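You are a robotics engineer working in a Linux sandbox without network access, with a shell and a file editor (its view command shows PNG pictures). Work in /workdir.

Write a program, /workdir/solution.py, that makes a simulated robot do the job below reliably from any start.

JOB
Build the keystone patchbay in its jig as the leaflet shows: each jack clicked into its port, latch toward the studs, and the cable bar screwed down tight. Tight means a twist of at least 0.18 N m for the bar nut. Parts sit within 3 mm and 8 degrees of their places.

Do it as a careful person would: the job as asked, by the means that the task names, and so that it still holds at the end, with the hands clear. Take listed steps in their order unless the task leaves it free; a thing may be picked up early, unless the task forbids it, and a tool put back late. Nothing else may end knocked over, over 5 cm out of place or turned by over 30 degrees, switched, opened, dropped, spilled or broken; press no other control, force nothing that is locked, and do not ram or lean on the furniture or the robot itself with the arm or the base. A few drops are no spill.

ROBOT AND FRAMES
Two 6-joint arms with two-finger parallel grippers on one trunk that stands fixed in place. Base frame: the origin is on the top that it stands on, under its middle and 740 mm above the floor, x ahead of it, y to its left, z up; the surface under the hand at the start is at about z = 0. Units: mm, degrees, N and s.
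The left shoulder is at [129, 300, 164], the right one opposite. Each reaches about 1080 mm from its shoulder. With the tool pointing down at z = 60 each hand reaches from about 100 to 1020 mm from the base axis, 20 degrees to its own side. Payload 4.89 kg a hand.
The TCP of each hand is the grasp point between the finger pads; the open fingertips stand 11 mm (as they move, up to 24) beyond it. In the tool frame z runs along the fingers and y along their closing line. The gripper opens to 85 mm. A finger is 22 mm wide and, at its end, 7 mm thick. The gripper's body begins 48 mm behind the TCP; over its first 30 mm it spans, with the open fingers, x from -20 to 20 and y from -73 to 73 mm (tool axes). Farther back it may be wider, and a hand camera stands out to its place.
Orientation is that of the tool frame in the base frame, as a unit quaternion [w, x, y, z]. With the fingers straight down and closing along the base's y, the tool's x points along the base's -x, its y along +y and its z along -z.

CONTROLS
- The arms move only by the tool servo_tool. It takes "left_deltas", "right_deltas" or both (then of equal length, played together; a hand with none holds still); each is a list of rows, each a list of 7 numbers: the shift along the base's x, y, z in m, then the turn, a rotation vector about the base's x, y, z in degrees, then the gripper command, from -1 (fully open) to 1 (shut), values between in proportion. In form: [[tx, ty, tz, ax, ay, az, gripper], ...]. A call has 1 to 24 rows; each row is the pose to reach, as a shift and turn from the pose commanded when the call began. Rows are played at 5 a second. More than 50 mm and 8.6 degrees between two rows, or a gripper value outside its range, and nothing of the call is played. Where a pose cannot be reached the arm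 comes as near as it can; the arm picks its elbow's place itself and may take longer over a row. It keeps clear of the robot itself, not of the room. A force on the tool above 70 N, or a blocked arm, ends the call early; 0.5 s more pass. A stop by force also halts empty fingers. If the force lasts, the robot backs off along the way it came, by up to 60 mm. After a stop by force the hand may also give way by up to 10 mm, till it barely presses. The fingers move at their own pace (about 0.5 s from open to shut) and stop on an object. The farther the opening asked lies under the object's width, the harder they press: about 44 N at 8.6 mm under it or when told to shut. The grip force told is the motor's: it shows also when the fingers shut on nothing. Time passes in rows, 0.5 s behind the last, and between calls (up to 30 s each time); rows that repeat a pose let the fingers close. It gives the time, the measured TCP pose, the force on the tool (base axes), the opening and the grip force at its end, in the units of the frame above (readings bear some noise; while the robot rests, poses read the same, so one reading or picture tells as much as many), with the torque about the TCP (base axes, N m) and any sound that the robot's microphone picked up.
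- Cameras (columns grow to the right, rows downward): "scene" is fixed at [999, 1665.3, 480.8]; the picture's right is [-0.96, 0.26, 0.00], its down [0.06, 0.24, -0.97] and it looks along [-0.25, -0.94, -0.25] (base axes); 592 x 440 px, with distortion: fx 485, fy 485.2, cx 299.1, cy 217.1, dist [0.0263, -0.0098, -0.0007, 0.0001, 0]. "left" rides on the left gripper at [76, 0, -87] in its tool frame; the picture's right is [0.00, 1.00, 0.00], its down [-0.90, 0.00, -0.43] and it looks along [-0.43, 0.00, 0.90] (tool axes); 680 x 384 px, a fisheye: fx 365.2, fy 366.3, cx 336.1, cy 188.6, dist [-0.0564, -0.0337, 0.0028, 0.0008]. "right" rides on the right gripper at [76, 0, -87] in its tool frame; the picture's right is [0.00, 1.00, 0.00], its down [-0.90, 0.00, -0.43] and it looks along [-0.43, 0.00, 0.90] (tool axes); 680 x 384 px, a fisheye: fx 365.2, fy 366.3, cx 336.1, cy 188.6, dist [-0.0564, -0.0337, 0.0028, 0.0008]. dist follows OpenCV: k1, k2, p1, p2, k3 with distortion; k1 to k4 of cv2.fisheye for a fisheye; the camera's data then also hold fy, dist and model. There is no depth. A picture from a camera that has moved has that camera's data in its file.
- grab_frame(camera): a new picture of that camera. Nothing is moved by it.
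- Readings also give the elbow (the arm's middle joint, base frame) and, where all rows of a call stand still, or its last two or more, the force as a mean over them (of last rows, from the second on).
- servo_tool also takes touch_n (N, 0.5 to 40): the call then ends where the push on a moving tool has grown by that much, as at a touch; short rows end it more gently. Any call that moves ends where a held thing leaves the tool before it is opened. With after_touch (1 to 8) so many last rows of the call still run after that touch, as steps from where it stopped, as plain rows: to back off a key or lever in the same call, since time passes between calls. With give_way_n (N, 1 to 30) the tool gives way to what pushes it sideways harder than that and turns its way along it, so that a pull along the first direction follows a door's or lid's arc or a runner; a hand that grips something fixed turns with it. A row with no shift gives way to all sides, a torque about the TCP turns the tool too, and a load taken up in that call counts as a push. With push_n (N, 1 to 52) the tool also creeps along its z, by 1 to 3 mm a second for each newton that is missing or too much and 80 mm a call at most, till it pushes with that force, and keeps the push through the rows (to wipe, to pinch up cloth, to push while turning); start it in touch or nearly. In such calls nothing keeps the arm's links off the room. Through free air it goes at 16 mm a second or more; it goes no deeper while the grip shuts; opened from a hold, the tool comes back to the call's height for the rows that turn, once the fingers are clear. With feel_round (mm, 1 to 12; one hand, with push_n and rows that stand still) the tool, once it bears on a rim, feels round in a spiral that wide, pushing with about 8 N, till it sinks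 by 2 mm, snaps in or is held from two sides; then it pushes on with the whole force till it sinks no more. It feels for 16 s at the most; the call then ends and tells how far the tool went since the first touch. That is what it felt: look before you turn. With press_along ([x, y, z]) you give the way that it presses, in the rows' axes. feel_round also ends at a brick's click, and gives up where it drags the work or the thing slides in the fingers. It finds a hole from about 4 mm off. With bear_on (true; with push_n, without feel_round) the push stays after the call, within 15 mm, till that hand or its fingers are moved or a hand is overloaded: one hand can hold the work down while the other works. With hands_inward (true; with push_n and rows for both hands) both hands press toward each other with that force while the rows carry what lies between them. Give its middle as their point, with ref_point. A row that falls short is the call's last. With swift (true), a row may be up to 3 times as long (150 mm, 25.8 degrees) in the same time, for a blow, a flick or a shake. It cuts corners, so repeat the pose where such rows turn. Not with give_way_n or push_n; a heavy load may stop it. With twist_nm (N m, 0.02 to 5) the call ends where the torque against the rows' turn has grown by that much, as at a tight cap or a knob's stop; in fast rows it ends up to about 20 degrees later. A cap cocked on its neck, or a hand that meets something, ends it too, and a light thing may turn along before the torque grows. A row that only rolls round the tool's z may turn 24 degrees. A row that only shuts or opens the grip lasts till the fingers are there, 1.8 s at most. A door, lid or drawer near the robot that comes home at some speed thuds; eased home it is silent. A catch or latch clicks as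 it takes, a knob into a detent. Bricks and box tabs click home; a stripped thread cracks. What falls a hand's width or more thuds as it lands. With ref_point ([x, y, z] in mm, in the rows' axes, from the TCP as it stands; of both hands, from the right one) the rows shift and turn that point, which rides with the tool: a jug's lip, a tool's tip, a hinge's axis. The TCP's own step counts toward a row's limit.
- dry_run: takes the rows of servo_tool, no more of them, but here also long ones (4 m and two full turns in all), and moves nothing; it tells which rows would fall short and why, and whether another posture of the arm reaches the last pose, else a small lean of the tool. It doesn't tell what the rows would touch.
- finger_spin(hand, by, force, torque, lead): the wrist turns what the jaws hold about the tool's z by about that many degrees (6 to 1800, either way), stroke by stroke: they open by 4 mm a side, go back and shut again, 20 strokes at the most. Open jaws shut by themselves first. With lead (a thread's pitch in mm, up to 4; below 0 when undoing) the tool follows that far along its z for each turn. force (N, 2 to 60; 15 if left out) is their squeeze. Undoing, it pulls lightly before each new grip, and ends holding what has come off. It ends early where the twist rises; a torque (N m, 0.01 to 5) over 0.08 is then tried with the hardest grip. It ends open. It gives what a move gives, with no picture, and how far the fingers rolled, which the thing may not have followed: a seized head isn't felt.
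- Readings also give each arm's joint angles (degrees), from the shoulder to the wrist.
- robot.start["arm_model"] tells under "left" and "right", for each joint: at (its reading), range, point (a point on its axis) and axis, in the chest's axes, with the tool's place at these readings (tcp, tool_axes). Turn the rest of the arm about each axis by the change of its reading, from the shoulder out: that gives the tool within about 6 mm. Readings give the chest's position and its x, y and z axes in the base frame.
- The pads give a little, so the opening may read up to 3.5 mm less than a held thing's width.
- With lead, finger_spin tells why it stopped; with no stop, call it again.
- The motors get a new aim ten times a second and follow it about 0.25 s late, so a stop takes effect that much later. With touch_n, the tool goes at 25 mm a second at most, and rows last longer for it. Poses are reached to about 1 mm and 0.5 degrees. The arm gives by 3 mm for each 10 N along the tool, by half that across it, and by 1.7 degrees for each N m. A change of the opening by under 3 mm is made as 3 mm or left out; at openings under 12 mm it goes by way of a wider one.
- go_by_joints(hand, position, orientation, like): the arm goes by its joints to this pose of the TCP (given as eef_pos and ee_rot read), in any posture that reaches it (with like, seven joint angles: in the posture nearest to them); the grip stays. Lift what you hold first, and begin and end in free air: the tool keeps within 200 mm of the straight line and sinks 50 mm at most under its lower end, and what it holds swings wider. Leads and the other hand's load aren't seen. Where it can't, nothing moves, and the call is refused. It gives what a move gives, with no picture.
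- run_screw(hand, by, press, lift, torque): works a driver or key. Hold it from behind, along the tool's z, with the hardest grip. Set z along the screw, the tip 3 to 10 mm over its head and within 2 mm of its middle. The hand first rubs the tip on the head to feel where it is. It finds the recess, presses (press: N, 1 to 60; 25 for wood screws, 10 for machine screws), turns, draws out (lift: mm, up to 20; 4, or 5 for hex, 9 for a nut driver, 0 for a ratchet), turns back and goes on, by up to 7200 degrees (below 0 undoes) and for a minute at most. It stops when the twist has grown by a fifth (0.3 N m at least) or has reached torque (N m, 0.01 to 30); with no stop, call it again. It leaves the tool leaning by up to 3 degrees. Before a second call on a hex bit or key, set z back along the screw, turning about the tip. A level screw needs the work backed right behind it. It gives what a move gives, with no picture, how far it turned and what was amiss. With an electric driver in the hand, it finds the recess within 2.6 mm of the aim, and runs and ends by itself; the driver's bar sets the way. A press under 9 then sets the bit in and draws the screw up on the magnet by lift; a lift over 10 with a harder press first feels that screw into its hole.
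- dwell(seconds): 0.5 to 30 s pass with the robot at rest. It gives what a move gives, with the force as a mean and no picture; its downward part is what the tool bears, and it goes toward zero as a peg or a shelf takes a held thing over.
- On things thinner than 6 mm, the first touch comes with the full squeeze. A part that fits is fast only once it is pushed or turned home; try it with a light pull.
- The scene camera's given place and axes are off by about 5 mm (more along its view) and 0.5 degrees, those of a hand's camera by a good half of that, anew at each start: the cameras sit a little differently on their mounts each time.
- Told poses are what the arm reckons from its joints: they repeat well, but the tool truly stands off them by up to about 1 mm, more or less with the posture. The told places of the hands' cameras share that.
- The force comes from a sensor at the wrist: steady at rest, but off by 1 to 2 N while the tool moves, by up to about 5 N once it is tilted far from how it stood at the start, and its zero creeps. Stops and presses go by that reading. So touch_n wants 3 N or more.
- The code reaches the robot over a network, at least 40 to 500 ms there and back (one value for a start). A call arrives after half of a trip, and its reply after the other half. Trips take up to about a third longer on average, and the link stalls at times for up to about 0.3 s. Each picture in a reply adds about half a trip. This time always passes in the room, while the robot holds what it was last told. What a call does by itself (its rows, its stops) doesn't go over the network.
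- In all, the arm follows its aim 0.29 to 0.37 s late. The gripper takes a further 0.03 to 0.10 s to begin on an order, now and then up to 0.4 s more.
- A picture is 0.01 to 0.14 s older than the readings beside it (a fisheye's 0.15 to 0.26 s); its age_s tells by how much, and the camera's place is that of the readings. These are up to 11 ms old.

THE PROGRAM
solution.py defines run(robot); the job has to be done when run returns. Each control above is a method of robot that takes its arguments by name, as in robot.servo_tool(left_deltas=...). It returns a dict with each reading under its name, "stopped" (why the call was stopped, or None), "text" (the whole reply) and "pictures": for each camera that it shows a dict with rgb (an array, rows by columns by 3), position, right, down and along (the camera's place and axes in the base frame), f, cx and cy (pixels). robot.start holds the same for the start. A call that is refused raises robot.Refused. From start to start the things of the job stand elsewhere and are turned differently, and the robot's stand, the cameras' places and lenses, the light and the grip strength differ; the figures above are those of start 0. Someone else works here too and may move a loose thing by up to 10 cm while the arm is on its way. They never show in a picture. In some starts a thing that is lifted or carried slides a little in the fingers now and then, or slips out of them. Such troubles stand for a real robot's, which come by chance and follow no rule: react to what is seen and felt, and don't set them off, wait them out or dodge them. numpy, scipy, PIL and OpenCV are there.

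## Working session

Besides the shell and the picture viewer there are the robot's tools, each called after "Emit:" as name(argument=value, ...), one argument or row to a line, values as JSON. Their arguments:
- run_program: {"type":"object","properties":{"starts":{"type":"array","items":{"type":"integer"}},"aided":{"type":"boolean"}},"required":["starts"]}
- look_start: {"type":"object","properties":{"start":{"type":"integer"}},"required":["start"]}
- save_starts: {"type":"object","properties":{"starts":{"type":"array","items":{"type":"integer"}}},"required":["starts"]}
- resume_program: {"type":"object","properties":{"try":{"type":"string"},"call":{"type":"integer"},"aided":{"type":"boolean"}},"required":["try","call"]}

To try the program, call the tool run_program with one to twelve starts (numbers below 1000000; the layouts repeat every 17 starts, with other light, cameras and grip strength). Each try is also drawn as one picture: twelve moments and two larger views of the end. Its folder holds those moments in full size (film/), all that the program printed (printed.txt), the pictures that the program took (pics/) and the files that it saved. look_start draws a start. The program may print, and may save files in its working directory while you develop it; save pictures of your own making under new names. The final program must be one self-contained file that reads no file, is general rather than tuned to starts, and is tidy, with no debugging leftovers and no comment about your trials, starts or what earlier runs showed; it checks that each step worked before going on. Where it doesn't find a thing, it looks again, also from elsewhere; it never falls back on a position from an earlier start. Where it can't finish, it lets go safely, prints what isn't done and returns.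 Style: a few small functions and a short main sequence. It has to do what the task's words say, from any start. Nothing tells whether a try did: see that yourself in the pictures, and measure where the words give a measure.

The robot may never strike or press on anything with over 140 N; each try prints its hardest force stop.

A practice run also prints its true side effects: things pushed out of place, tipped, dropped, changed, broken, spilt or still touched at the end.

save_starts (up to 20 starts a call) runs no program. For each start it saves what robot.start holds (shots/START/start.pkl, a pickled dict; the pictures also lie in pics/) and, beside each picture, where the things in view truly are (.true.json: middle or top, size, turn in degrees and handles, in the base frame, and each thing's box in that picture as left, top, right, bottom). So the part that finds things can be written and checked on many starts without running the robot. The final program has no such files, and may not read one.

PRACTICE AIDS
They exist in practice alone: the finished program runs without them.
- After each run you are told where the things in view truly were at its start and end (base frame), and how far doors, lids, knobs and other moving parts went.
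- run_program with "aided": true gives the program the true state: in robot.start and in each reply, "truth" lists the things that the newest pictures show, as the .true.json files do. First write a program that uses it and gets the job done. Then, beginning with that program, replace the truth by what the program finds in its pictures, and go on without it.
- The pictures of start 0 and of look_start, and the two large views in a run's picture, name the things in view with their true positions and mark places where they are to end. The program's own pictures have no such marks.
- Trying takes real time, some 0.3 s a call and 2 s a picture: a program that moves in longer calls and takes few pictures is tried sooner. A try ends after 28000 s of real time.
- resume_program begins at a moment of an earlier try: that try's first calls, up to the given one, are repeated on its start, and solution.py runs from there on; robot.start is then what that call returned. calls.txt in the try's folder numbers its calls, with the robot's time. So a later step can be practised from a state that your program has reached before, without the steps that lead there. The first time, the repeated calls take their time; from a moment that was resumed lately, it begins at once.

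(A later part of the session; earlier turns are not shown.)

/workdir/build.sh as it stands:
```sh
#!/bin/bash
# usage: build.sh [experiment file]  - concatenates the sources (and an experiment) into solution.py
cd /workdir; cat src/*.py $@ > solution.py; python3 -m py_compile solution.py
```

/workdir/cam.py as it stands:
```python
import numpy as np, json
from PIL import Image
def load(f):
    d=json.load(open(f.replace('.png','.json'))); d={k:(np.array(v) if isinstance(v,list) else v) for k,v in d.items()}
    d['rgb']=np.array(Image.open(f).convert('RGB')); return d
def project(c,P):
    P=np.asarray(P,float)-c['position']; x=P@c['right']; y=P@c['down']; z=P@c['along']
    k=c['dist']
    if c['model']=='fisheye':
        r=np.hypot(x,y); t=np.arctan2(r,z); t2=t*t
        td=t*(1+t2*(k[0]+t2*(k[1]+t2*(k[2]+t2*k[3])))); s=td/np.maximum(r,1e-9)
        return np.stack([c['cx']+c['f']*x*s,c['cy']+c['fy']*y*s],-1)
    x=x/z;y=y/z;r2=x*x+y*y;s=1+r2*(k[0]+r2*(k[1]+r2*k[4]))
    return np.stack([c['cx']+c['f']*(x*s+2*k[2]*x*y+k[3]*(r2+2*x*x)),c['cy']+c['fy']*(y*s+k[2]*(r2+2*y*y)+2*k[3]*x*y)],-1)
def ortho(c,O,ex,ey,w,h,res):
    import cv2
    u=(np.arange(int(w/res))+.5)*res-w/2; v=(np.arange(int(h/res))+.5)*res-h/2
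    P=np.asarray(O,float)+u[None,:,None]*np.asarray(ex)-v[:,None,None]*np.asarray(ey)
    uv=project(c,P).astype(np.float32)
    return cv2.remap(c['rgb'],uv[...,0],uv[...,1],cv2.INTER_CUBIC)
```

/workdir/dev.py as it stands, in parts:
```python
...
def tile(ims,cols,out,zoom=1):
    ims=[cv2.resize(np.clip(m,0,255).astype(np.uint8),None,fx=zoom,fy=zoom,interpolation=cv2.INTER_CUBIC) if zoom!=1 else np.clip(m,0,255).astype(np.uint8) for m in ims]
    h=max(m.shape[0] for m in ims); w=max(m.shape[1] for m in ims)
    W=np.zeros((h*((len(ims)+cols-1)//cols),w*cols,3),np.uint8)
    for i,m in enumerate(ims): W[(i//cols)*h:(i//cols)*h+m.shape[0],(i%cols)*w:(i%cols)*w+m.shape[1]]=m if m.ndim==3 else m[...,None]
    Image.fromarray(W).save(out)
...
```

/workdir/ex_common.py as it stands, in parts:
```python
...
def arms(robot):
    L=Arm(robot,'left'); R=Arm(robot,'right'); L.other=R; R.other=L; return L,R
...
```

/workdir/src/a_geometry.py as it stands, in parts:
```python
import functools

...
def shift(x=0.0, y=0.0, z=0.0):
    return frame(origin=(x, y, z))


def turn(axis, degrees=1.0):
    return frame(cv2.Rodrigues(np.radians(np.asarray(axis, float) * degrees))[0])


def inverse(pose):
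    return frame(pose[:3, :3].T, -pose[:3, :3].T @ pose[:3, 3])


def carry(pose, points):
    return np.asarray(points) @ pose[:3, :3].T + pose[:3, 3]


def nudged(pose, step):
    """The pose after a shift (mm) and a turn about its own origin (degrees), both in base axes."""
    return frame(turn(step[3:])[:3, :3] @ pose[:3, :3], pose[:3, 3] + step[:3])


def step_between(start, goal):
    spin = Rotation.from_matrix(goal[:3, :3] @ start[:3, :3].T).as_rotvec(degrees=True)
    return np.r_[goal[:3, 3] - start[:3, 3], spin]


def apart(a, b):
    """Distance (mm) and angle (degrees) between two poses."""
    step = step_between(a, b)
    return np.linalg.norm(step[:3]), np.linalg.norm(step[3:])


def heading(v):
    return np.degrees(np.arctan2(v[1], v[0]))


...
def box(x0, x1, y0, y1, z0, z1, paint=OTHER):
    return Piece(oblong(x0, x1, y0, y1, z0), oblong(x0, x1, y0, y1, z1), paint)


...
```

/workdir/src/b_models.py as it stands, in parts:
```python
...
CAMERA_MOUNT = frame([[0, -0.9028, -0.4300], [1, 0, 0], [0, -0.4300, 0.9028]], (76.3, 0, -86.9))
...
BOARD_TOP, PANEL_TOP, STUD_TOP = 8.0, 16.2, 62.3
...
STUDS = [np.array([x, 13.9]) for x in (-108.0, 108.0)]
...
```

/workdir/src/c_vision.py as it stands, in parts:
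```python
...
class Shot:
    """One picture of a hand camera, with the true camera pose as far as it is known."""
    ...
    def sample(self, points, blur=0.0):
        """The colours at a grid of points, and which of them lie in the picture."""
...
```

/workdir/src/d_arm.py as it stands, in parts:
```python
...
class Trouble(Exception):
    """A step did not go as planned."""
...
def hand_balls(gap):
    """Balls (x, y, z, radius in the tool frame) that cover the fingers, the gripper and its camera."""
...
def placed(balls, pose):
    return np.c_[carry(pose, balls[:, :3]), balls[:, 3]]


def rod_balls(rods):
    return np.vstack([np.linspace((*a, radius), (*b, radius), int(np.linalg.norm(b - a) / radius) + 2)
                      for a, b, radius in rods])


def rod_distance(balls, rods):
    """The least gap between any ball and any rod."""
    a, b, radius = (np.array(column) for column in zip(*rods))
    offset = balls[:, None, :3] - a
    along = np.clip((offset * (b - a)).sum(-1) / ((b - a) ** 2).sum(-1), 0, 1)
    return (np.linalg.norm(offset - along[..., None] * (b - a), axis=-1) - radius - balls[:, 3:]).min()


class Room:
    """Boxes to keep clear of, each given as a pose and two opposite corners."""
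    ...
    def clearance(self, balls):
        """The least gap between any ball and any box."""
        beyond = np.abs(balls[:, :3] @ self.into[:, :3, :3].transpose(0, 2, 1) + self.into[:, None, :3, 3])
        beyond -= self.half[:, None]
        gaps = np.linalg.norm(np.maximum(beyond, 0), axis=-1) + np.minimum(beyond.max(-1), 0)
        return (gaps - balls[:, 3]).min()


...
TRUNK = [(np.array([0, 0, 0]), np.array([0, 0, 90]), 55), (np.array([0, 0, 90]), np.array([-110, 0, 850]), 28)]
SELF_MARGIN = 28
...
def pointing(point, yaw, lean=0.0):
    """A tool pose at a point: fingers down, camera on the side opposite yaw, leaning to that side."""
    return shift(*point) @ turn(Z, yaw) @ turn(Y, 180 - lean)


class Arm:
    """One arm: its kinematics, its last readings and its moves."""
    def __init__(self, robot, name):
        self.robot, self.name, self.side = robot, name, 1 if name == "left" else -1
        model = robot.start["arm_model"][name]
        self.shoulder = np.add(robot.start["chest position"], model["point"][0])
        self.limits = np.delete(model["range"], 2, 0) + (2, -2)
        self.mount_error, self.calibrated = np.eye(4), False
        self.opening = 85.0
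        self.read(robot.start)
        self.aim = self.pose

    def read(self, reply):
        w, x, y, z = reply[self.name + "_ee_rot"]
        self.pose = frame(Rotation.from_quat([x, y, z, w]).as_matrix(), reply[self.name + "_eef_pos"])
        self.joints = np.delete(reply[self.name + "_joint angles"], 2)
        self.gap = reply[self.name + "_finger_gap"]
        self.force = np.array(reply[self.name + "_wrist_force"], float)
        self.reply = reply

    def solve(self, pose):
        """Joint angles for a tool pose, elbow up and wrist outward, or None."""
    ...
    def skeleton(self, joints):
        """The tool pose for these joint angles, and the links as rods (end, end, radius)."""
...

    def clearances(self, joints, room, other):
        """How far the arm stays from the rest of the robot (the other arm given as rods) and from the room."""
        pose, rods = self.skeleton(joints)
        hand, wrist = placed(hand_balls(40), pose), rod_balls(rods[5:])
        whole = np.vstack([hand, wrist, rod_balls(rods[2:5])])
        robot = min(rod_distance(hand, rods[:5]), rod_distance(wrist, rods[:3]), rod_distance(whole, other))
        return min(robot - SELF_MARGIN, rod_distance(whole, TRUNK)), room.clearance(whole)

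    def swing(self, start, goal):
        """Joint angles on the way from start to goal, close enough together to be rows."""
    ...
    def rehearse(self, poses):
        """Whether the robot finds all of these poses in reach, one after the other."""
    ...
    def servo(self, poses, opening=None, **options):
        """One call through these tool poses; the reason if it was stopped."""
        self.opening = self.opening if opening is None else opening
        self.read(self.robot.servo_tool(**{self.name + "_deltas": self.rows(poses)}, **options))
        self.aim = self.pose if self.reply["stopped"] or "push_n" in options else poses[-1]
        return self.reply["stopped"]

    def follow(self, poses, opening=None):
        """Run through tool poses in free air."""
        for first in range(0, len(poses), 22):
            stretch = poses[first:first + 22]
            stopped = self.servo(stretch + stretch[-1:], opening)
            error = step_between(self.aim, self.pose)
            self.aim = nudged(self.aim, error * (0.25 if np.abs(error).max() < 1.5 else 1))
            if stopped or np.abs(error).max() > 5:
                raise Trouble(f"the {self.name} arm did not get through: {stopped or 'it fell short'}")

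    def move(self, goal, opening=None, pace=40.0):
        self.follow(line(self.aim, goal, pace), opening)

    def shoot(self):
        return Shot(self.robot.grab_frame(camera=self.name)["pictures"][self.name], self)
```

View /workdir/v/a.png

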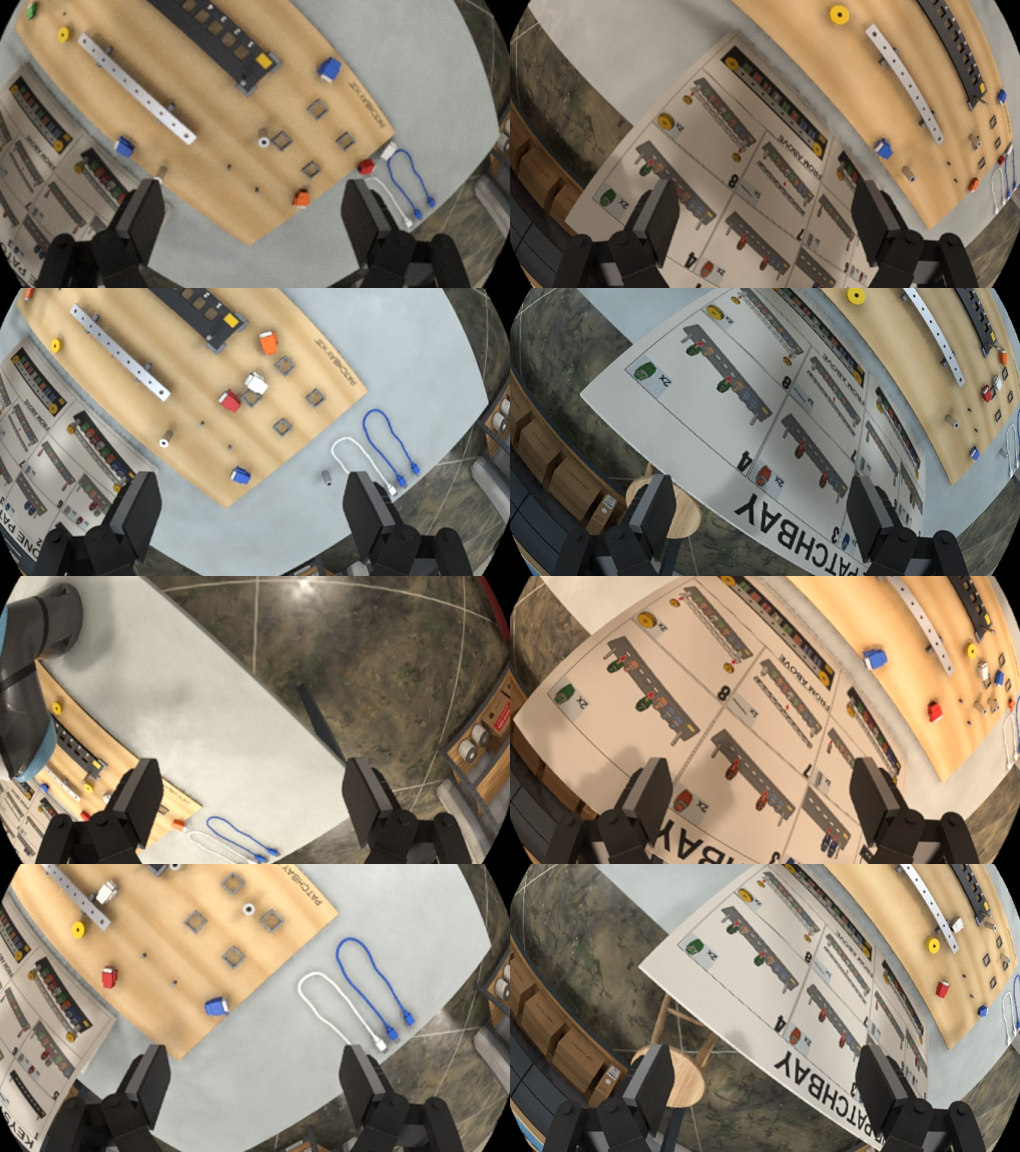

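```bash
cd /workdir; python3 - <<'E'
from dev import *
L={}
for s in range(17):
    if s==9: continue
    st=pickle.load(open(f'shots/{s}/start.pkl','rb'))
    T={}
    for c in ['scene','left','right']:
        for t in json.load(open(f'shots/{s}/pics/000_{c}.true.json'))['things']:
            T[(t['name'],tuple(t['centre']))]=t
    T=list(T.values())
    g=lambda n:[t for t in T if n in t['name']]
    b=g('cable bar')[0]; P=shift(*b['centre'][:2])@turn(Z,b['yaw'])@shift(0,-130)
    lf=g('leaflet'); 
    print(s,P[:2,3].round(),'sh',np.round(st['arm_model']['left']['point'][0]),np.round(st['arm_model']['right']['point'][0]),st['chest position'],'leaf',[(carry(inverse(P),t['centre']).round(),t['yaw']) for t in lf],len(g('jack')),len(g('spacer')),len(g('nut')),set(t['name'] for t in T)-{'panel jack','spacer tube','bar nut','cable bar','keystone panel','patchbay kit board','patchbay leaflet'}, np.round(st['left_eef_pos']),np.round(st['right_eef_pos']))
    L[s]=(P,T)
pickle.dump(L,open('lay.pkl','wb'))
E
```

```text
0 [298. 376.] sh [ 60. 420.   0.] [  60. -420.    0.] [0.0, -0.0, 164.0] leaf [(array([ 28., 363., 133.]), -136.0)] 8 2 2 set() [386. 452. 280.] [384.  59. 282.]
1 [298. 376.] sh [ 60. 420.   0.] [  60. -420.    0.] [0.1, 0.1, 164.1] leaf [(array([ 16., 357., 133.]), -135.0)] 8 2 2 set() [421. 496. 320.] [474.  23. 290.]
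2 [298. 376.] sh [ 60. 420.   0.] [  60. -420.    0.] [0.2, 0.1, 164.1] leaf [(array([  8., 364., 133.]), -136.0)] 8 2 2 set() [146. 790. 325.] [469.  74. 264.]
3 [298. 376.] sh [ 60. 420.   0.] [  60. -420.    0.] [0.1, -0.1, 164.0] leaf [(array([ -6., 353., 133.]), -134.0)] 8 2 2 {'white network lead', 'blue network lead'} [514. 573. 269.] [474.  18. 326.]
4 [263. 341.] sh [ 60. 420.   0.] [  60. -420.    0.] [-0.1, 0.0, 163.9] leaf [(array([-18., 369., 133.]), -136.0)] 8 2 2 set() [365. 523. 306.] [384.  55. 349.]
5 [263. 341.] sh [ 60. 420.   0.] [  60. -420.    0.] [-0.0, -0.2, 163.9] leaf [(array([  4., 367., 133.]), -137.0)] 8 2 2 {'blue network lead', 'blue network plug'} [314. 787. 284.] [474.  17. 310.]
6 [298. 376.] sh [ 60. 420.   0.] [  60. -420.    0.] [-0.0, -0.2, 164.0] leaf [(array([ -1., 366., 133.]), -134.0)] 8 2 2 {'white network lead'} [452. 542. 343.] [474.  23. 325.]
7 [263. 341.] sh [ 60. 420.   0.] [  60. -420.    0.] [-0.1, -0.2, 164.0] leaf [(array([ -2., 361., 133.]), -132.0)] 8 2 2 {'white network lead', 'blue network lead'} [509. 554. 247.] [471.  64. 248.]
8 [298. 376.] sh [ 60. 420.   0.] [  60. -420.    0.] [-0.2, -0.0, 164.0] leaf [(array([-33., 358., 133.]), -137.0)] 8 2 2 set() [300. 774. 326.] [466.  88. 256.]
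10 [263. 341.] sh [ 60. 420.   0.] [  60. -420.    0.] [0.1, 0.0, 164.0] leaf [(array([  8., 365., 133.]), -133.0)] 8 2 1 {'white network lead', 'blue network lead'} [484. 502. 298.] [473.  41. 270.]
11 [298. 376.] sh [ 60. 420.   0.] [  60. -420.    0.] [-0.1, 0.0, 164.0] leaf [(array([ 22., 360., 133.]), -133.0)] 8 2 2 set() [173. 813. 316.] [384.  60. 354.]
12 [298. 376.] sh [ 60. 420.   0.] [  60. -420.    0.] [-0.1, 0.0, 164.2] leaf [(array([-13., 352., 133.]), -135.0)] 8 2 2 {'white network lead'} [495. 559. 346.] [388.  35. 254.]
13 [263. 341.] sh [ 60. 420.   0.] [  60. -420.    0.] [-0.1, 0.0, 164.1] leaf [(array([ 24., 359., 133.]), -133.0)] 8 2 2 {'white network lead'} [446. 498. 334.] [388.  23. 258.]
14 [263. 341.] sh [ 60. 420.   0.] [  60. -420.    0.] [0.3, 0.0, 164.0] leaf [(array([  0., 349., 133.]), -135.0)] 8 2 2 {'white network lead', 'blue network lead'} [429. 547. 340.] [386.  44. 314.]
15 [298. 376.] sh [ 60. 420.   0.] [  60. -420.    0.] [-0.2, 0.1, 164.0] leaf [(array([ 18., 360., 133.]), -134.0)] 8 2 2 {'blue network lead'} [301. 774. 332.] [474.  20. 280.]
16 [298. 376.] sh [ 60. 420.   0.] [  60. -420.    0.] [0.0, -0.1, 164.0] leaf [(array([-18., 361., 133.]), -137.0)] 8 2 2 set() [390. 540. 285.] [467.  82. 328.]
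```

```bash
cd /workdir; python3 - <<'E'
import re
s=open('src/d_arm.py').read()
s=s.replace('''    def clearances(self, joints, room, other):
        """How far the arm stays from the rest of the robot (the other arm given as rods) and from the room."""
        pose, rods = self.skeleton(joints)
        hand, wrist = placed(hand_balls(40), pose), rod_balls(rods[5:])
        whole = np.vstack([hand, wrist, rod_balls(rods[2:5])])
        robot = min(rod_distance(hand, rods[:5]), rod_distance(wrist, rods[:3]), rod_distance(whole, other))
        return min(robot - SELF_MARGIN, rod_distance(whole, TRUNK)), room.clearance(whole)
''','''    def clearances(self, joints, hand, room, other):
        """How far the arm with these hand balls stays from the robot (the other arm as rods) and from the room."""
        pose, rods = self.skeleton(joints)
        hand, wrist = placed(hand, pose), rod_balls(rods[5:])
        whole = np.vstack([hand, wrist, rod_balls(rods[2:5])])
        robot = min(rod_distance(hand, rods[:5]), rod_distance(wrist, rods[:3]), rod_distance(whole, other))
        return np.array([min(robot - SELF_MARGIN, rod_distance(whole, TRUNK)), room.clearance(whole)])
''')
s=s.replace('''        self.mount_error, self.calibrated = np.eye(4), False
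        self.opening = 85.0
''','''        self.mount_error, self.calibrated = np.eye(4), False
        self.opening, self.load = 85.0, np.zeros((0, 4))
''')
s=s.replace('''        self.aim = self.pose if self.reply["stopped"] or "push_n" in options else poses[-1]
''','''        astray = self.reply["stopped"] or "push_n" in options or apart(self.pose, poses[-1])[0] > 15
        self.aim = self.pose if astray else poses[-1]
''')
s=s.replace('''            error = step_between(self.aim, self.pose)
            self.aim = nudged(self.aim, error * (0.25 if np.abs(error).max() < 1.5 else 1))
''','''            error = step_between(stretch[-1], self.pose)
            self.aim = nudged(stretch[-1], error * (0.25 if np.abs(error).max() < 1.5 else 1))
''')
open('src/d_arm.py','w').write(s)
E
cat > src/e_cell.py <<'E'


# ---------------------------------------------------------------- getting about

PARKED = {"left": np.array([-160, -5, 98, 93, 90, -100.0]), "right": np.array([-35, -5, 98, 93, 90, 0.0])}
WIDE_BERTH = np.array([15, 25])
CLUTTER_TOP = 45.0
TABLE = (-3000, -3000, -100), (3000, 3000, 0)
BOARD = (-340, -100, 0), (340, 240, BOARD_TOP)
LEAFLET = shift(0, 240) @ turn(X, -35), ((-255, 0, 0), (255, 150, 335))
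FIXTURES = [BOARD, ((-134, -34, 0), (134, 34, PANEL_TOP)),
            *(((x - 3, y - 3, 0), (x + 3, y + 3, STUD_TOP)) for x, y in STUDS),
            *(((x - 8, 109, 0), (x + 8, 151, 20)) for x in (-63, 63)),
            *(((x - 13, y - 14, 0), (x + 13, y + 14, 13)) for x in (-285, -215, 230, 290) for y in (-25, 45)),
            *(((x - 4, 126, 0), (x + 4, 134, 21)) for x in (-250, -190, 190, 255))]


def viewing(target, yaw, lean, distance):
    """The tool pose that puts a point in the middle of the hand's picture."""
    camera = pointing((0, 0, 0), yaw, lean) @ CAMERA_MOUNT
    return pointing(target - distance * camera[:3, 2] - camera[:3, 3], yaw, lean)


class Cell:
    """The two arms and what is known of the things around them. One arm works while the other is parked."""

    def __init__(self, robot):
        self.robot, self.panel, self.parts = robot, None, []
        self.arms = [Arm(robot, name) for name in PARKED]

    def room(self, without=None, travel=False):
        """What to keep clear of; for travel also the layer in which loose parts may lie."""
        boxes = [(shift(z=CLUTTER_TOP * travel), TABLE)]
        if self.panel is not None:
            boxes += [(self.panel, corners) for corners in FIXTURES] + [(self.panel @ LEAFLET[0], LEAFLET[1])]
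        return Room(boxes + [part.box() for part in self.parts if part is not without])

    def idle_rods(self, arm):
        other = next(other for other in self.arms if other is not arm)
        return other.skeleton(PARKED[other.name])[1]

    def routes(self, arm, goal, hand):
        """Clear ways from where the arm is to these joint angles, the best first."""
        other = next(other for other in self.arms if other is not arm)
        around = hand, self.room(travel=True), other.skeleton(other.joints)[1]
        least = np.min([arm.clearances(joints, *around) - 3 for joints in (arm.joints, goal)] + [(5, 10)], axis=0)

        def ways_out(joints):
            low, high = (arm.solve(shift(z=rise) @ arm.skeleton(joints)[0]) for rise in (70, 190))
            hub = np.r_[joints[0], PARKED[arm.name][1:5], joints[5]]
            ways = [joints], [joints, low], [joints, high], [joints, hub], [joints, high, hub]
            return [[tuple(stop) for stop in way] for way in ways if all(stop is not None for stop in way)]

        @functools.lru_cache(None)
        def leg(start, end):
            path = arm.swing(start, end)
            margins = np.array([arm.clearances(joints, *around) for joints in path])
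            cost = len(path) + np.maximum(WIDE_BERTH - margins, 0).sum() / 8
            return path, cost if (margins >= least).all() else np.inf

        path, cost = leg(tuple(arm.joints), tuple(goal))
        if cost < len(path) + 2:
            yield path
        ways = [out + back[::-1] for out in ways_out(arm.joints) for back in ways_out(goal)]
        ways = [[leg(*ends) for ends in zip(way, way[1:])] for way in ways]
        for legs in sorted(ways, key=lambda legs: sum(cost for _, cost in legs))[:6]:
            if all(cost < np.inf for _, cost in legs):
                yield [joints for path, _ in legs for joints in path]

    def travel(self, arm, goal, opening=None):
        widest = max(arm.gap, opening or 0)
        for path in self.routes(arm, goal, np.vstack([hand_balls(round(widest)), arm.load])):
            poses = [arm.skeleton(joints)[0] for joints in path]
            if arm.rehearse(poses):
                return arm.follow(poses, opening)
        raise Trouble(f"the {arm.name} arm finds no clear way")

    def go(self, arm, pose, opening=None):
        """Park the other arm, then take this one through free air to a tool pose."""
        for other in self.arms:
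            if other is not arm and np.abs(other.joints - PARKED[other.name]).max() > 3:
                self.travel(other, PARKED[other.name])
        self.arms.sort(key=lambda other: other is not arm)
        goal = arm.solve(pose)
        if goal is None:
            raise Trouble(f"the {arm.name} arm does not reach there")
        self.travel(arm, goal, opening)

    def viewpoints(self, target, distance, arms, yaw=None):
        """Arms and tool poses with a free view of a point, the handiest first."""
        room, found = self.room(travel=True), []
        for arm, way, lean in itertools.product(arms, range(0, 360, 30), (0, -25, 18, -45)):
            pose = viewing(target, way, lean, distance)
            joints = arm.solve(pose)
            if joints is None:
                continue
            idle = self.idle_rods(arm)
            margins = arm.clearances(joints, hand_balls(85), room, idle)
            sight = rod_balls([(target + 50 * Z, carry(pose @ CAMERA_MOUNT, (0, 0, 0)), 25)])
            if min(*margins, rod_distance(sight, TRUNK + idle + arm.skeleton(joints)[1][:5])) > 0:
                cost = np.maximum(WIDE_BERTH - margins, 0).sum() * 4 + abs(lean) + 70 * arms.index(arm)
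                cost += np.abs(joints - arm.joints).max() / 4 if yaw is None else abs((way - yaw + 180) % 360 - 180)
                found.append((cost, arm, pose))
        return [choice[1:] for choice in sorted(found, key=lambda choice: choice[0])]

    def look(self, target, distance, arms=None, yaw=None):
        """A picture of a point from about this far, if possible with the hand turned to this yaw."""
        for farther in (0, 60, 140):
            for arm, pose in self.viewpoints(target, distance + farther, arms or list(self.arms), yaw)[:3]:
                with contextlib.suppress(Trouble):
                    self.go(arm, pose, 85)
                    return arm.shoot()
        raise Trouble("no hand gets a view of that place")
E
sed -i 's/^import functools$/import contextlib\nimport functools\nimport itertools/' src/a_geometry.py
cat > ex8.py <<'E'


import pickle, time
np.set_printoptions(suppress=True,precision=2,linewidth=200)
def run(robot):
    cell=Cell(robot); L,R=cell.arms; out={}; T0=time.time()
    def keep(s,tag):
        out[tag]=dict(lens=s.lens,gap=s.gap,name=s.arm.name,joints=[(a.name,a.joints) for a in cell.arms],truth=s.arm.reply.get('truth'))
        print(tag,s.arm.name,round(heading(-s.tool[:3,0])),round(np.degrees(np.arccos(-s.tool[2,2]))),s.arm.joints,s.arm.reply['time_s'],round(time.time()-T0))
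    for a in (L,R): a.move(shift(z=370-a.pose[2,3])@a.pose)
    T={(t['name'],tuple(t['centre'])):t for t in robot.start['truth']}.values()
    b=[t for t in T if 'cable bar' in t['name']][0]; P=shift(*b['centre'][:2])@turn(Z,b['yaw'])@shift(0,-130)
    cell.go(L,viewing(np.array([380,380,0]),45,-25,560)); keep(L.shoot(),'o0')
    cell.panel=P
    for arm,x,spots in ((L,-50,(-320,-110)),(R,50,(110,320))):
        for k,(yaw,d) in enumerate([(-135,260),(-45,200),(45,260),(135,200)]):
            try: keep(cell.look(carry(P,[x,0,16]),d,[arm],yaw),f'c{arm.name[0]}{k}')
            except Trouble as e: print('cal',e)
        for x in spots:
            for k,yaw in enumerate((-45,135) if abs(x)==320 else (135,-45)):
                try: keep(cell.look(carry(P,[x,60,16]),380,None,yaw),f's{x}_{k}')
                except Trouble as e: print('survey',e)
    T=[t for t in T if t['name'] in ('panel jack','spacer tube','bar nut')]
    T.sort(key=lambda t:-carry(inverse(P),t['centre'])[0])
    for i,t in enumerate(T):
        try:
            s=cell.look(np.array(t['centre']),175); keep(s,f'p{i}_0')
            keep(cell.look(np.array(t['centre']),175,[s.arm],heading(-s.tool[:3,0])+120*(1 if s.arm.joints[5]*s.arm.side<0 else -1)),f'p{i}_1')
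        except Trouble as e: print('part',t['centre'],e)
    pickle.dump((P,T,robot.start['arm_model'],robot.start['chest position'],out),open('data.pkl','wb'))
E
./build.sh ex8.py; python3 -c "
import pickle; st=pickle.load(open('shots/0/start.pkl','rb')); print(st.keys()); print(st['pictures']['left'].keys())"; cat runs/003_start0/calls.txt | head -12
```

```text
dict_keys(['stopped', 'text', 'time_s', 'left_eef_pos', 'left_ee_rot', 'left_wrist_force', 'left_wrist_torque', 'left_finger_gap', 'left_grip_force', 'left_joint angles', 'left_elbow', 'right_eef_pos', 'right_ee_rot', 'right_wrist_force', 'right_wrist_torque', 'right_finger_gap', 'right_grip_force', 'right_joint angles', 'right_elbow', 'chest position', 'chest axes', 'pictures', 'arm_model'])
dict_keys(['position', 'right', 'down', 'along', 'f', 'cx', 'cy', 'fy', 'dist', 'model', 'age_s', 'rgb'])
1 1.5 s servo_tool
2 4.2 s servo_tool
3 4.2 s dry_run
4 4.3 s dry_run
5 4.4 s dry_run
6 7.8 s servo_tool
7 7.9 s grab_frame
8 10.2 s servo_tool
9 10.3 s grab_frame
10 13.0 s servo_tool
11 13.1 s grab_frame
12 15.4 s servo_tool
```

Emit:
run_program(
  starts=[17,21],
  aided=true,
)

```text
start 17: the program ran to its end; ended at 253 s after 143 calls; force stops 0; side effects: none; picture: runs/018_start17/film.png
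truly, at the start (base frame, mm): spacer tube middle [469.0, 469.0, 25.0], turned -79.0 degrees; spacer tube middle [534.0, 310.0, 25.0], turned -91.0 degrees; cable bar middle [390.0, 284.0, 23.0], turned -135.0 degrees; panel jack middle [372.0, 555.0, 17.0], turned -169.0 degrees; panel jack middle [488.0, 252.0, 17.0], turned 98.0 degrees; panel jack middle [583.0, 533.0, 17.0], turned -146.0 degrees; panel jack middle [219.0, 56.0, 17.0], turned 55.0 degrees; panel jack middle [499.0, 678.0, 9.0], turned 4.0 degrees; panel jack middle [529.0, 639.0, 13.0], turned 45.0 degrees; panel jack middle [163.0, 263.0, 17.0], turned -110.0 degrees; panel jack middle [120.0, 207.0, 18.0], turned -83.0 degrees; bar nut middle [293.0, 158.0, 16.0], turned -115.0 degrees; bar nut middle [61.0, 75.0, 8.0], turned -117.0 degrees; patchbay leaflet middle [535.0, 99.0, 133.0], turned -136.0 degrees; patchbay kit board middle [348.0, 327.0, 10.0], turned -135.0 degrees; blue network lead middle [567.0, 749.0, 3.0]
truly, at the end (base frame, mm): spacer tube middle [469.0, 469.0, 25.0], turned -79.0 degrees; spacer tube middle [534.0, 310.0, 25.0], turned -91.0 degrees; cable bar middle [390.0, 284.0, 23.0], turned -135.0 degrees; panel jack middle [372.0, 555.0, 17.0], turned -169.0 degrees; panel jack middle [488.0, 252.0, 17.0], turned 98.0 degrees; panel jack middle [583.0, 533.0, 17.0], turned -146.0 degrees; panel jack middle [219.0, 56.0, 17.0], turned 55.0 degrees; panel jack middle [499.0, 678.0, 9.0], turned 4.0 degrees; panel jack middle [529.0, 639.0, 13.0], turned 45.0 degrees; panel jack middle [163.0, 263.0, 17.0], turned -110.0 degrees; panel jack middle [120.0, 207.0, 18.0], turned -83.0 degrees; bar nut middle [61.0, 75.0, 8.0], turned -117.0 degrees; blue network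 lead middle [567.0, 749.0, 3.0]; white network lead middle [616.0, 700.0, 3.0]; blue network plug middle [659.0, 812.0, 6.0], turned -45.0 degrees; blue network plug middle [631.0, 840.0, 6.0], turned -45.0 degrees
9  89.9 -90.1] 25.4 23
cl2 left 30 1 [-27.6 -41.6 142.9 101.3  89.6   2.3] 30.1 28
cl3 left 120 0 [-25.3 -28.1 146.5 118.3  89.9  94.6] 34.9 32
s-320_0 left -60 0 [-40.1   1.2  99.7 100.8  90.  -99.9] 43.2 40
s-320_1 left 120 0 [-20.6   7.2  93.3 100.4  90.   99.4] 51.7 48
s-110_0 left 120 0 [ -7.2 -13.4 112.7  99.2  90.  112.7] 55.1 52
s-110_1 left -60 1 [-36.8 -27.9 121.7  93.7  89.7 -96.9] 63.5 59
cr0 right -150 0 [  63.8   47.3   49.6   96.9   89.9 -146.4] 83.0 76
cr1 right -60 0 [ 65.8  46.1  59.8 105.7  89.9 125.6] 94.0 86
cr2 right 30 0 [ 66.8  39.   64.  103.2  89.9  37. ] 98.8 91
cr3 right 120 1 [ 64.6  44.   63.4 107.3  89.8 -55.5] 103.5 96
s110_0 right 120 1 [ 55.7  20.1  77.   97.   89.8 -64.3] 107.0 100
s110_1 right -60 0 [ 68.   38.4  49.   87.4  90.  128.1] 115.6 108
s320_0 right -60 0 [ 76.1  13.7  85.5  99.1  90.  136.1] 119.0 111
s320_1 right 120 0 [ 60.8  -5.8 106.6 100.8  89.8 -59.1] 127.7 119
p0_0 right 180 18 [  63.6   12.5  118.7  123.1   74.  -117.6] 131.6 123
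p0_1 right 60 25 [71.  25.4 97.8 98.3 85.3  9.9] 138.4 130
p1_0 right 60 0 [ 56.1  11.3 118.4 129.7  90.1  -3.9] 141.5 133
p1_1 right -60 1 [ 56.   11.2 118.6 129.7  90.2 115.9] 147.1 138
p2_0 right -60 0 [ 72.3  26.2  96.9 122.9  90.2 132.1] 150.3 142
p2_1 right 60 0 [ 72.2  26.3  96.8 123.1  89.9  12.4] 155.8 147
p3_0 right 60 0 [ 70.2  33.5  85.2 118.6  89.9  10.4] 158.4 150
p3_1 right -180 0 [  70.4   33.5   85.2  118.6   90.1 -109.8] 164.0 155
p4_0 right -180 0 [  55.7   25.5   98.3  123.8   90.1 -124.4] 167.1 159
p4_1 right 60 0 [ 55.6  25.6  98.1 123.8  89.9  -4.4] 172.7 164
p5_0 right 90 0 [ 47.8  47.4  60.6 108.1  89.8 -42.3] 176.1 167
p5_1 right -30 0 [ 47.8  47.3  60.8 108.2  90.   77.5] 182.3 173
p6_0 right -30 0 [48.1 60.4 34.7 95.1 90.  78.4] 185.1 176
p6_1 right 90 0 [ 48.2  60.6  34.3  95.   89.9 -41.7] 190.6 182
p7_0 right -90 25 [ 61.1  72.   23.  117.5  78.2 153.5] 199.7 191
p7_1 right -90 25 [ 61.1  72.   23.1 117.5  78.1 153.5] 202.0 193
p8_0 right -90 25 [ 52.6  61.6  42.  123.9  75.2 145.3] 205.0 197
p8_1 right 30 18 [ 60.3  71.8  18.3 105.8  99.   28.9] 211.2 203
p9_0 left 60 0 [-26.8  15.2 113.1 128.3  89.9  33.2] 230.9 220
p9_1 left -60 0 [-26.6  15.2 113.3 128.5  89.9 -86.6] 236.4 225
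p10_0 left -60 0 [ -40.1   13.5  116.5  129.9   89.8 -100. ] 239.1 228
p10_1 left 60 0 [-40.   13.7 116.3 130.1  90.2  20.3] 244.7 233
p11_0 left 60 0 [-45.7  12.9 117.9 130.9  90.1  14.5] 247.2 236
p11_1 left -60 0 [ -45.7   12.9  118.   130.8   89.9 -105.5] 252.8 241

start 21: the program ran to its end; ended at 272 s after 142 calls; force stops 0; side effects: none; picture: runs/018_start21/film.png
truly, at the start (base frame, mm): spacer tube middle [534.0, 395.0, 25.0], turned -94.0 degrees; spacer tube middle [392.0, 210.0, 25.0], turned -96.0 degrees; cable bar middle [355.0, 249.0, 23.0], turned -135.0 degrees; panel jack middle [480.0, 590.0, 17.0], turned -56.0 degrees; panel jack middle [-15.0, 181.0, 17.0], turned 100.0 degrees; panel jack middle [465.0, 299.0, 17.0], turned 81.0 degrees; panel jack middle [250.0, 6.0, 17.0], turned 168.0 degrees; panel jack middle [528.0, 282.0, 17.0], turned 17.0 degrees; panel jack middle [603.0, 502.0, 11.0], turned 7.0 degrees; panel jack middle [122.0, 44.0, 17.0], turned -38.0 degrees; panel jack middle [231.0, 390.0, 17.0], turned 23.0 degrees; bar nut middle [364.0, 340.0, 16.0], turned 44.0 degrees; bar nut middle [125.0, 199.0, 16.0], turned -105.0 degrees; patchbay leaflet middle [537.0, 93.0, 133.0], turned -136.0 degrees; keystone panel middle [263.0, 341.0, 35.0], turned -135.0 degrees; patchbay kit board middle [313.0, 291.0, 10.0], turned -135.0 degrees
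truly, at the end (base frame, mm): spacer tube middle [534.0, 395.0, 25.0], turned -94.0 degrees; spacer tube middle [392.0, 210.0, 25.0], turned -96.0 degrees; cable bar middle [355.0, 249.0, 23.0], turned -135.0 degrees; panel jack middle [480.0, 590.0, 17.0], turned -56.0 degrees; panel jack middle [-15.0, 181.0, 17.0], turned 100.0 degrees; panel jack middle [465.0, 299.0, 17.0], turned 81.0 degrees; panel jack middle [250.0, 6.0, 17.0], turned 168.0 degrees; panel jack middle [528.0, 282.0, 17.0], turned 17.0 degrees; panel jack middle [603.0, 502.0, 11.0], turned 7.0 degrees; panel jack middle [122.0, 44.0, 17.0], turned -38.0 degrees; panel jack middle [231.0, 390.0, 17.0], turned 23.0 degrees; bar nut middle [364.0, 340.0, 16.0], turned 44.0 degrees; bar nut middle [125.0, 199.0, 16.0], turned -105.0 degrees; white network lead middle [581.0, 665.0, 3.0]; blue network lead middle [532.0, 713.0, 3.0]; white network plug middle [672.0, 728.0, 6.0], turned -45.0 degrees
9.7 150.5 110.7  90.  -85.9] 25.6 23
cl2 left 30 0 [-21.4 -48.8 144.4  95.7  90.1   8.6] 30.9 28
cl3 left 120 0 [-20.5 -35.9 149.4 113.4  90.   99.3] 36.0 33
s-320_0 left -60 1 [-39.4  -5.5 106.2 100.9  90.3 -99.4] 45.0 41
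s-320_1 left 120 0 [-18.3   1.8  99.2 101.   90.1 101.6] 54.1 50
s-110_0 left 120 0 [ -2.3 -17.3 115.5  98.2  90.1 117.6] 57.9 54
s-110_1 left -60 0 [-35.  -35.3 124.8  89.7  89.9 -94.9] 66.8 62
cr0 right -150 0 [  65.    40.2   61.8  101.9   89.8 -145.1] 87.5 80
cr1 right -60 0 [ 67.2  39.8  71.  111.   90.  127. ] 99.8 91
cr2 right 30 1 [ 68.2  33.2  73.7 107.1  89.7  38.3] 105.4 97
cr3 right 120 0 [ 66.   38.   73.9 111.9  90.  -54. ] 110.5 102
s110_0 right 120 0 [ 56.7  13.8  85.4  99.2  90.  -63.2] 114.2 106
s110_1 right -60 0 [ 69.6  31.6  60.1  91.7  90.2 129.7] 123.1 114
s320_0 right -60 0 [ 78.8   9.   91.2 100.2  90.2 138.9] 126.8 118
s320_1 right 120 0 [ 62.9 -11.9 111.4  99.6  89.9 -57.2] 135.9 126
p0_0 right -180 18 [  75.2   23.5  102.5  121.3   72.7 -105.7] 140.2 131
p0_1 right 60 25 [80.  37.3 77.1 90.4 81.9 18.3] 147.0 137
p1_0 right 60 0 [ 65.8   7.1 123.5 130.4  90.2   5.6] 150.9 141
p1_1 right 180 0 [  65.8    6.9  123.9  130.9   89.9 -114.3] 157.4 148
p2_0 right 150 0 [  49.3    6.7  124.   130.6   89.8 -100.6] 160.8 151
p2_1 right 30 18 [ 54.2   3.  137.2 156.8  97.2  23.2] 167.6 158
p3_0 right 30 0 [ 71.6  25.6  98.3 123.7  90.1  41.3] 171.3 162
p3_1 right 150 0 [ 71.7  25.5  98.3 123.8  90.1 -78.4] 177.6 167
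p4_0 right 150 0 [ 51.5  35.6  80.4 115.9  90.1 -98.6] 181.6 171
p4_1 right 30 0 [ 51.3  35.7  80.  115.6  90.   21.2] 187.5 177
p5_0 right 120 0 [ 68.9  52.5  51.2 103.7  90.1 -51. ] 192.7 182
p5_1 right 0 25 [60.5 60.  37.9 85.2 68.4 58.1] 199.4 189
p6_0 right -30 0 [ 58.7  50.7  54.8 105.6  90.   88.8] 203.7 194
p6_1 right 90 0 [ 58.7  50.9  54.3 105.2  89.8 -31.3] 210.1 200
p7_0 right 90 0 [ 51.3  52.   52.1 104.2  90.  -38.7] 213.4 204
p7_1 right -30 0 [ 51.2  52.1  52.  103.8  90.   81.1] 219.3 209
p8_0 right -30 0 [ 47.1  55.3  45.8 100.9  90.   76.9] 222.2 212
p8_1 right 90 0 [ 47.2  55.3  45.9 101.   89.9 -42.8] 228.7 218
p9_0 right 60 18 [ 50.7  58.1  46.  121.9  87.1  -8.9] 232.2 222
p9_1 right 0 18 [ 56.5  69.5  21.6 101.3 104.9  55.3] 236.5 226
p10_0 left 30 0 [-39.2   5.1 126.  131.2  89.9  -9.2] 255.7 243
p10_1 left 150 0 [-39.3   5.  126.  131.1  90.1 110.8] 261.6 249
p11_0 left 120 0 [-22.8  17.4 111.4 128.8  90.   97. ] 265.1 253
p11_1 left 0 0 [-22.8  17.4 111.3 128.6  89.8 -22.7] 271.0 258
```

```bash
cd /workdir; cat >> dev.py <<'E'
class FakeRobot:
    class Refused(Exception): pass
    def __init__(s):
        s.start=pickle.load(open('/workdir/shots/0/start.pkl','rb'))
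def loadrun(d):
    P,T,_,_,out=pickle.load(open(d+'/data.pkl','rb')); cell=Cell(FakeRobot()); arms={a.name:a for a in cell.arms}; S={}
    for k,v in out.items():
        for n,j in v['joints']: arms[n].joints=j
        arms[v['name']].gap=v['gap']; S[k]=Shot(v['lens'],arms[v['name']]); S[k].joints=v['joints']
    cell.panel=P
    return cell,P,T,S
def ortho(s,P,z=17,res=1,xs=(-520,520),ys=(-200,300)):
    g=np.stack(np.meshgrid(np.arange(*xs,res),np.arange(*ys,res)[::-1],[z]),-1)[:,:,0]
    rgb,ins=s.sample(carry(P,g)); return rgb*ins[...,None]
E
python3 - <<'E'
from dev import *
cell,P,T,S=loadrun('runs/018_start17')
tile([ortho(S[k],P,res=1.6) for k in S if k[0] in 'so'],2,'v/a.png')
E
```

```text
(no output)
```

View /workdir/v/a.png

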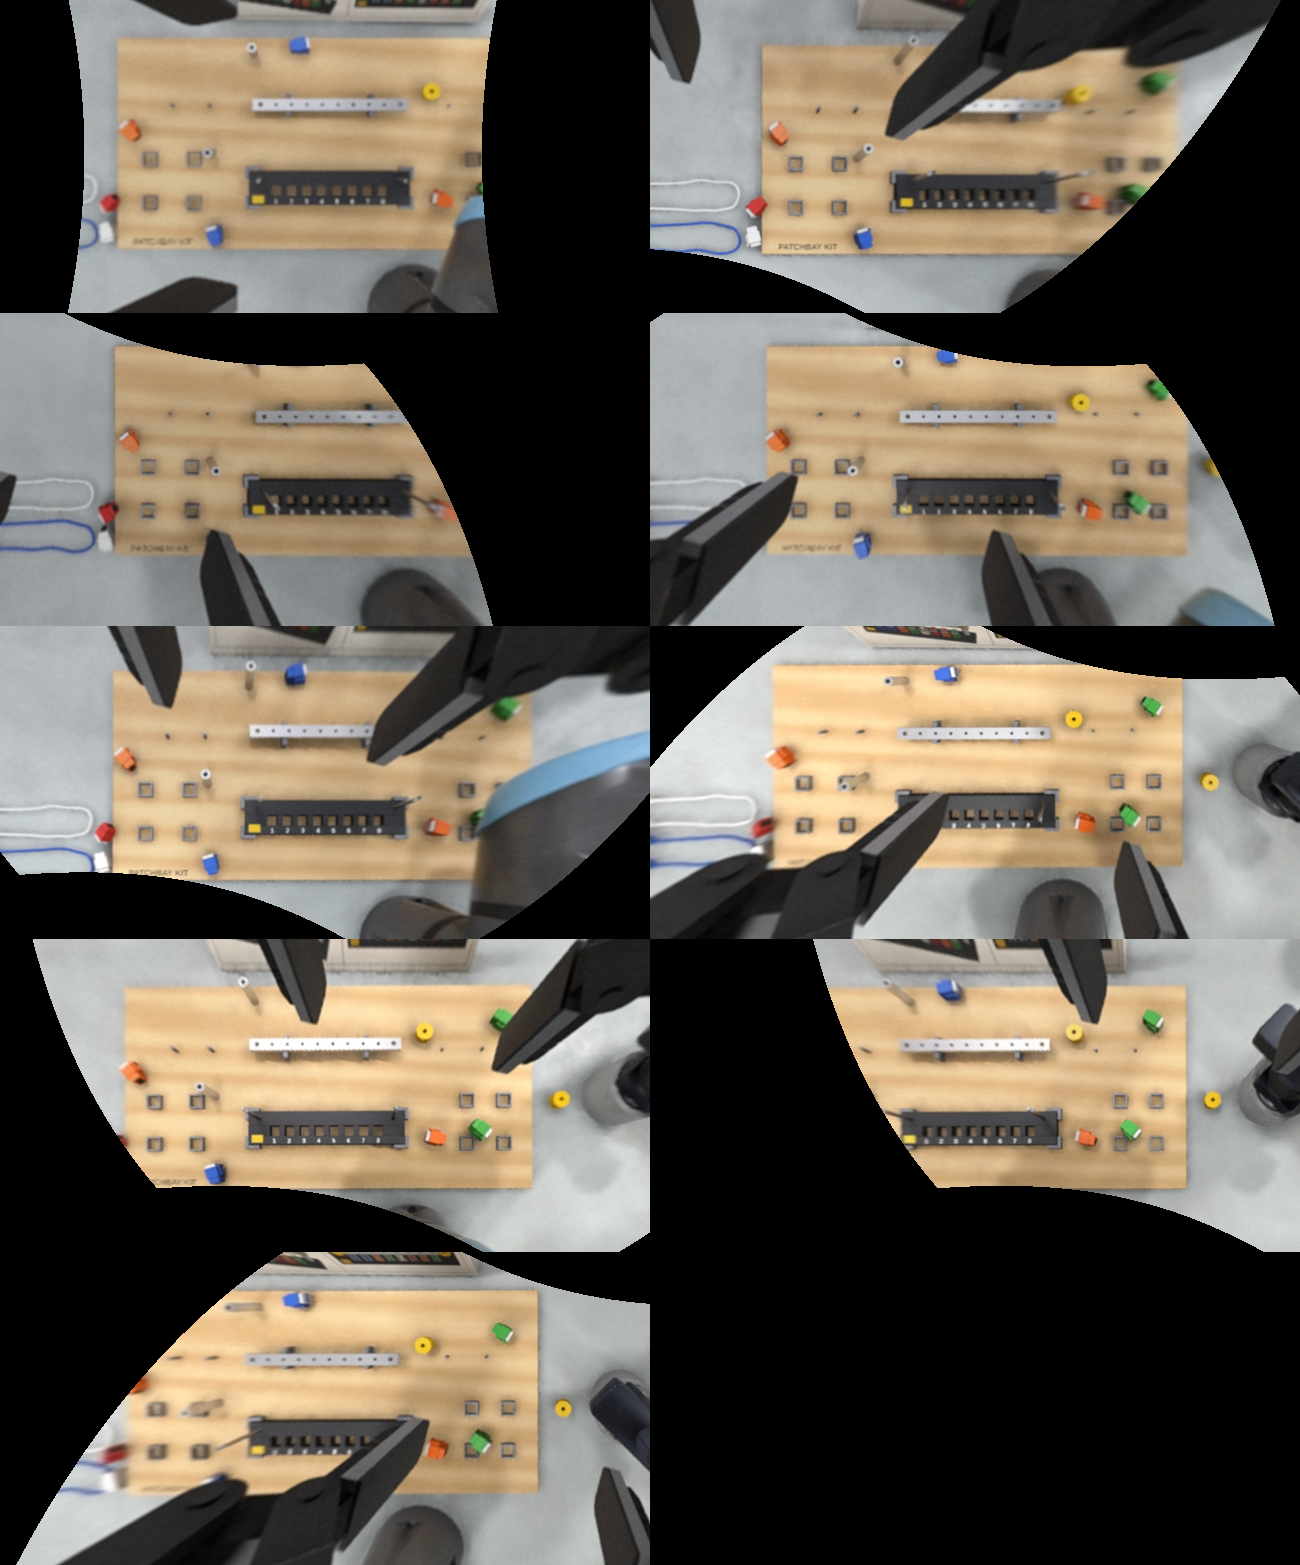

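```bash
cd /workdir; sed -i '/print(tag,s.arm.name/d' ex8.py; ./build.sh ex8.py
```

```text
(no output)
```

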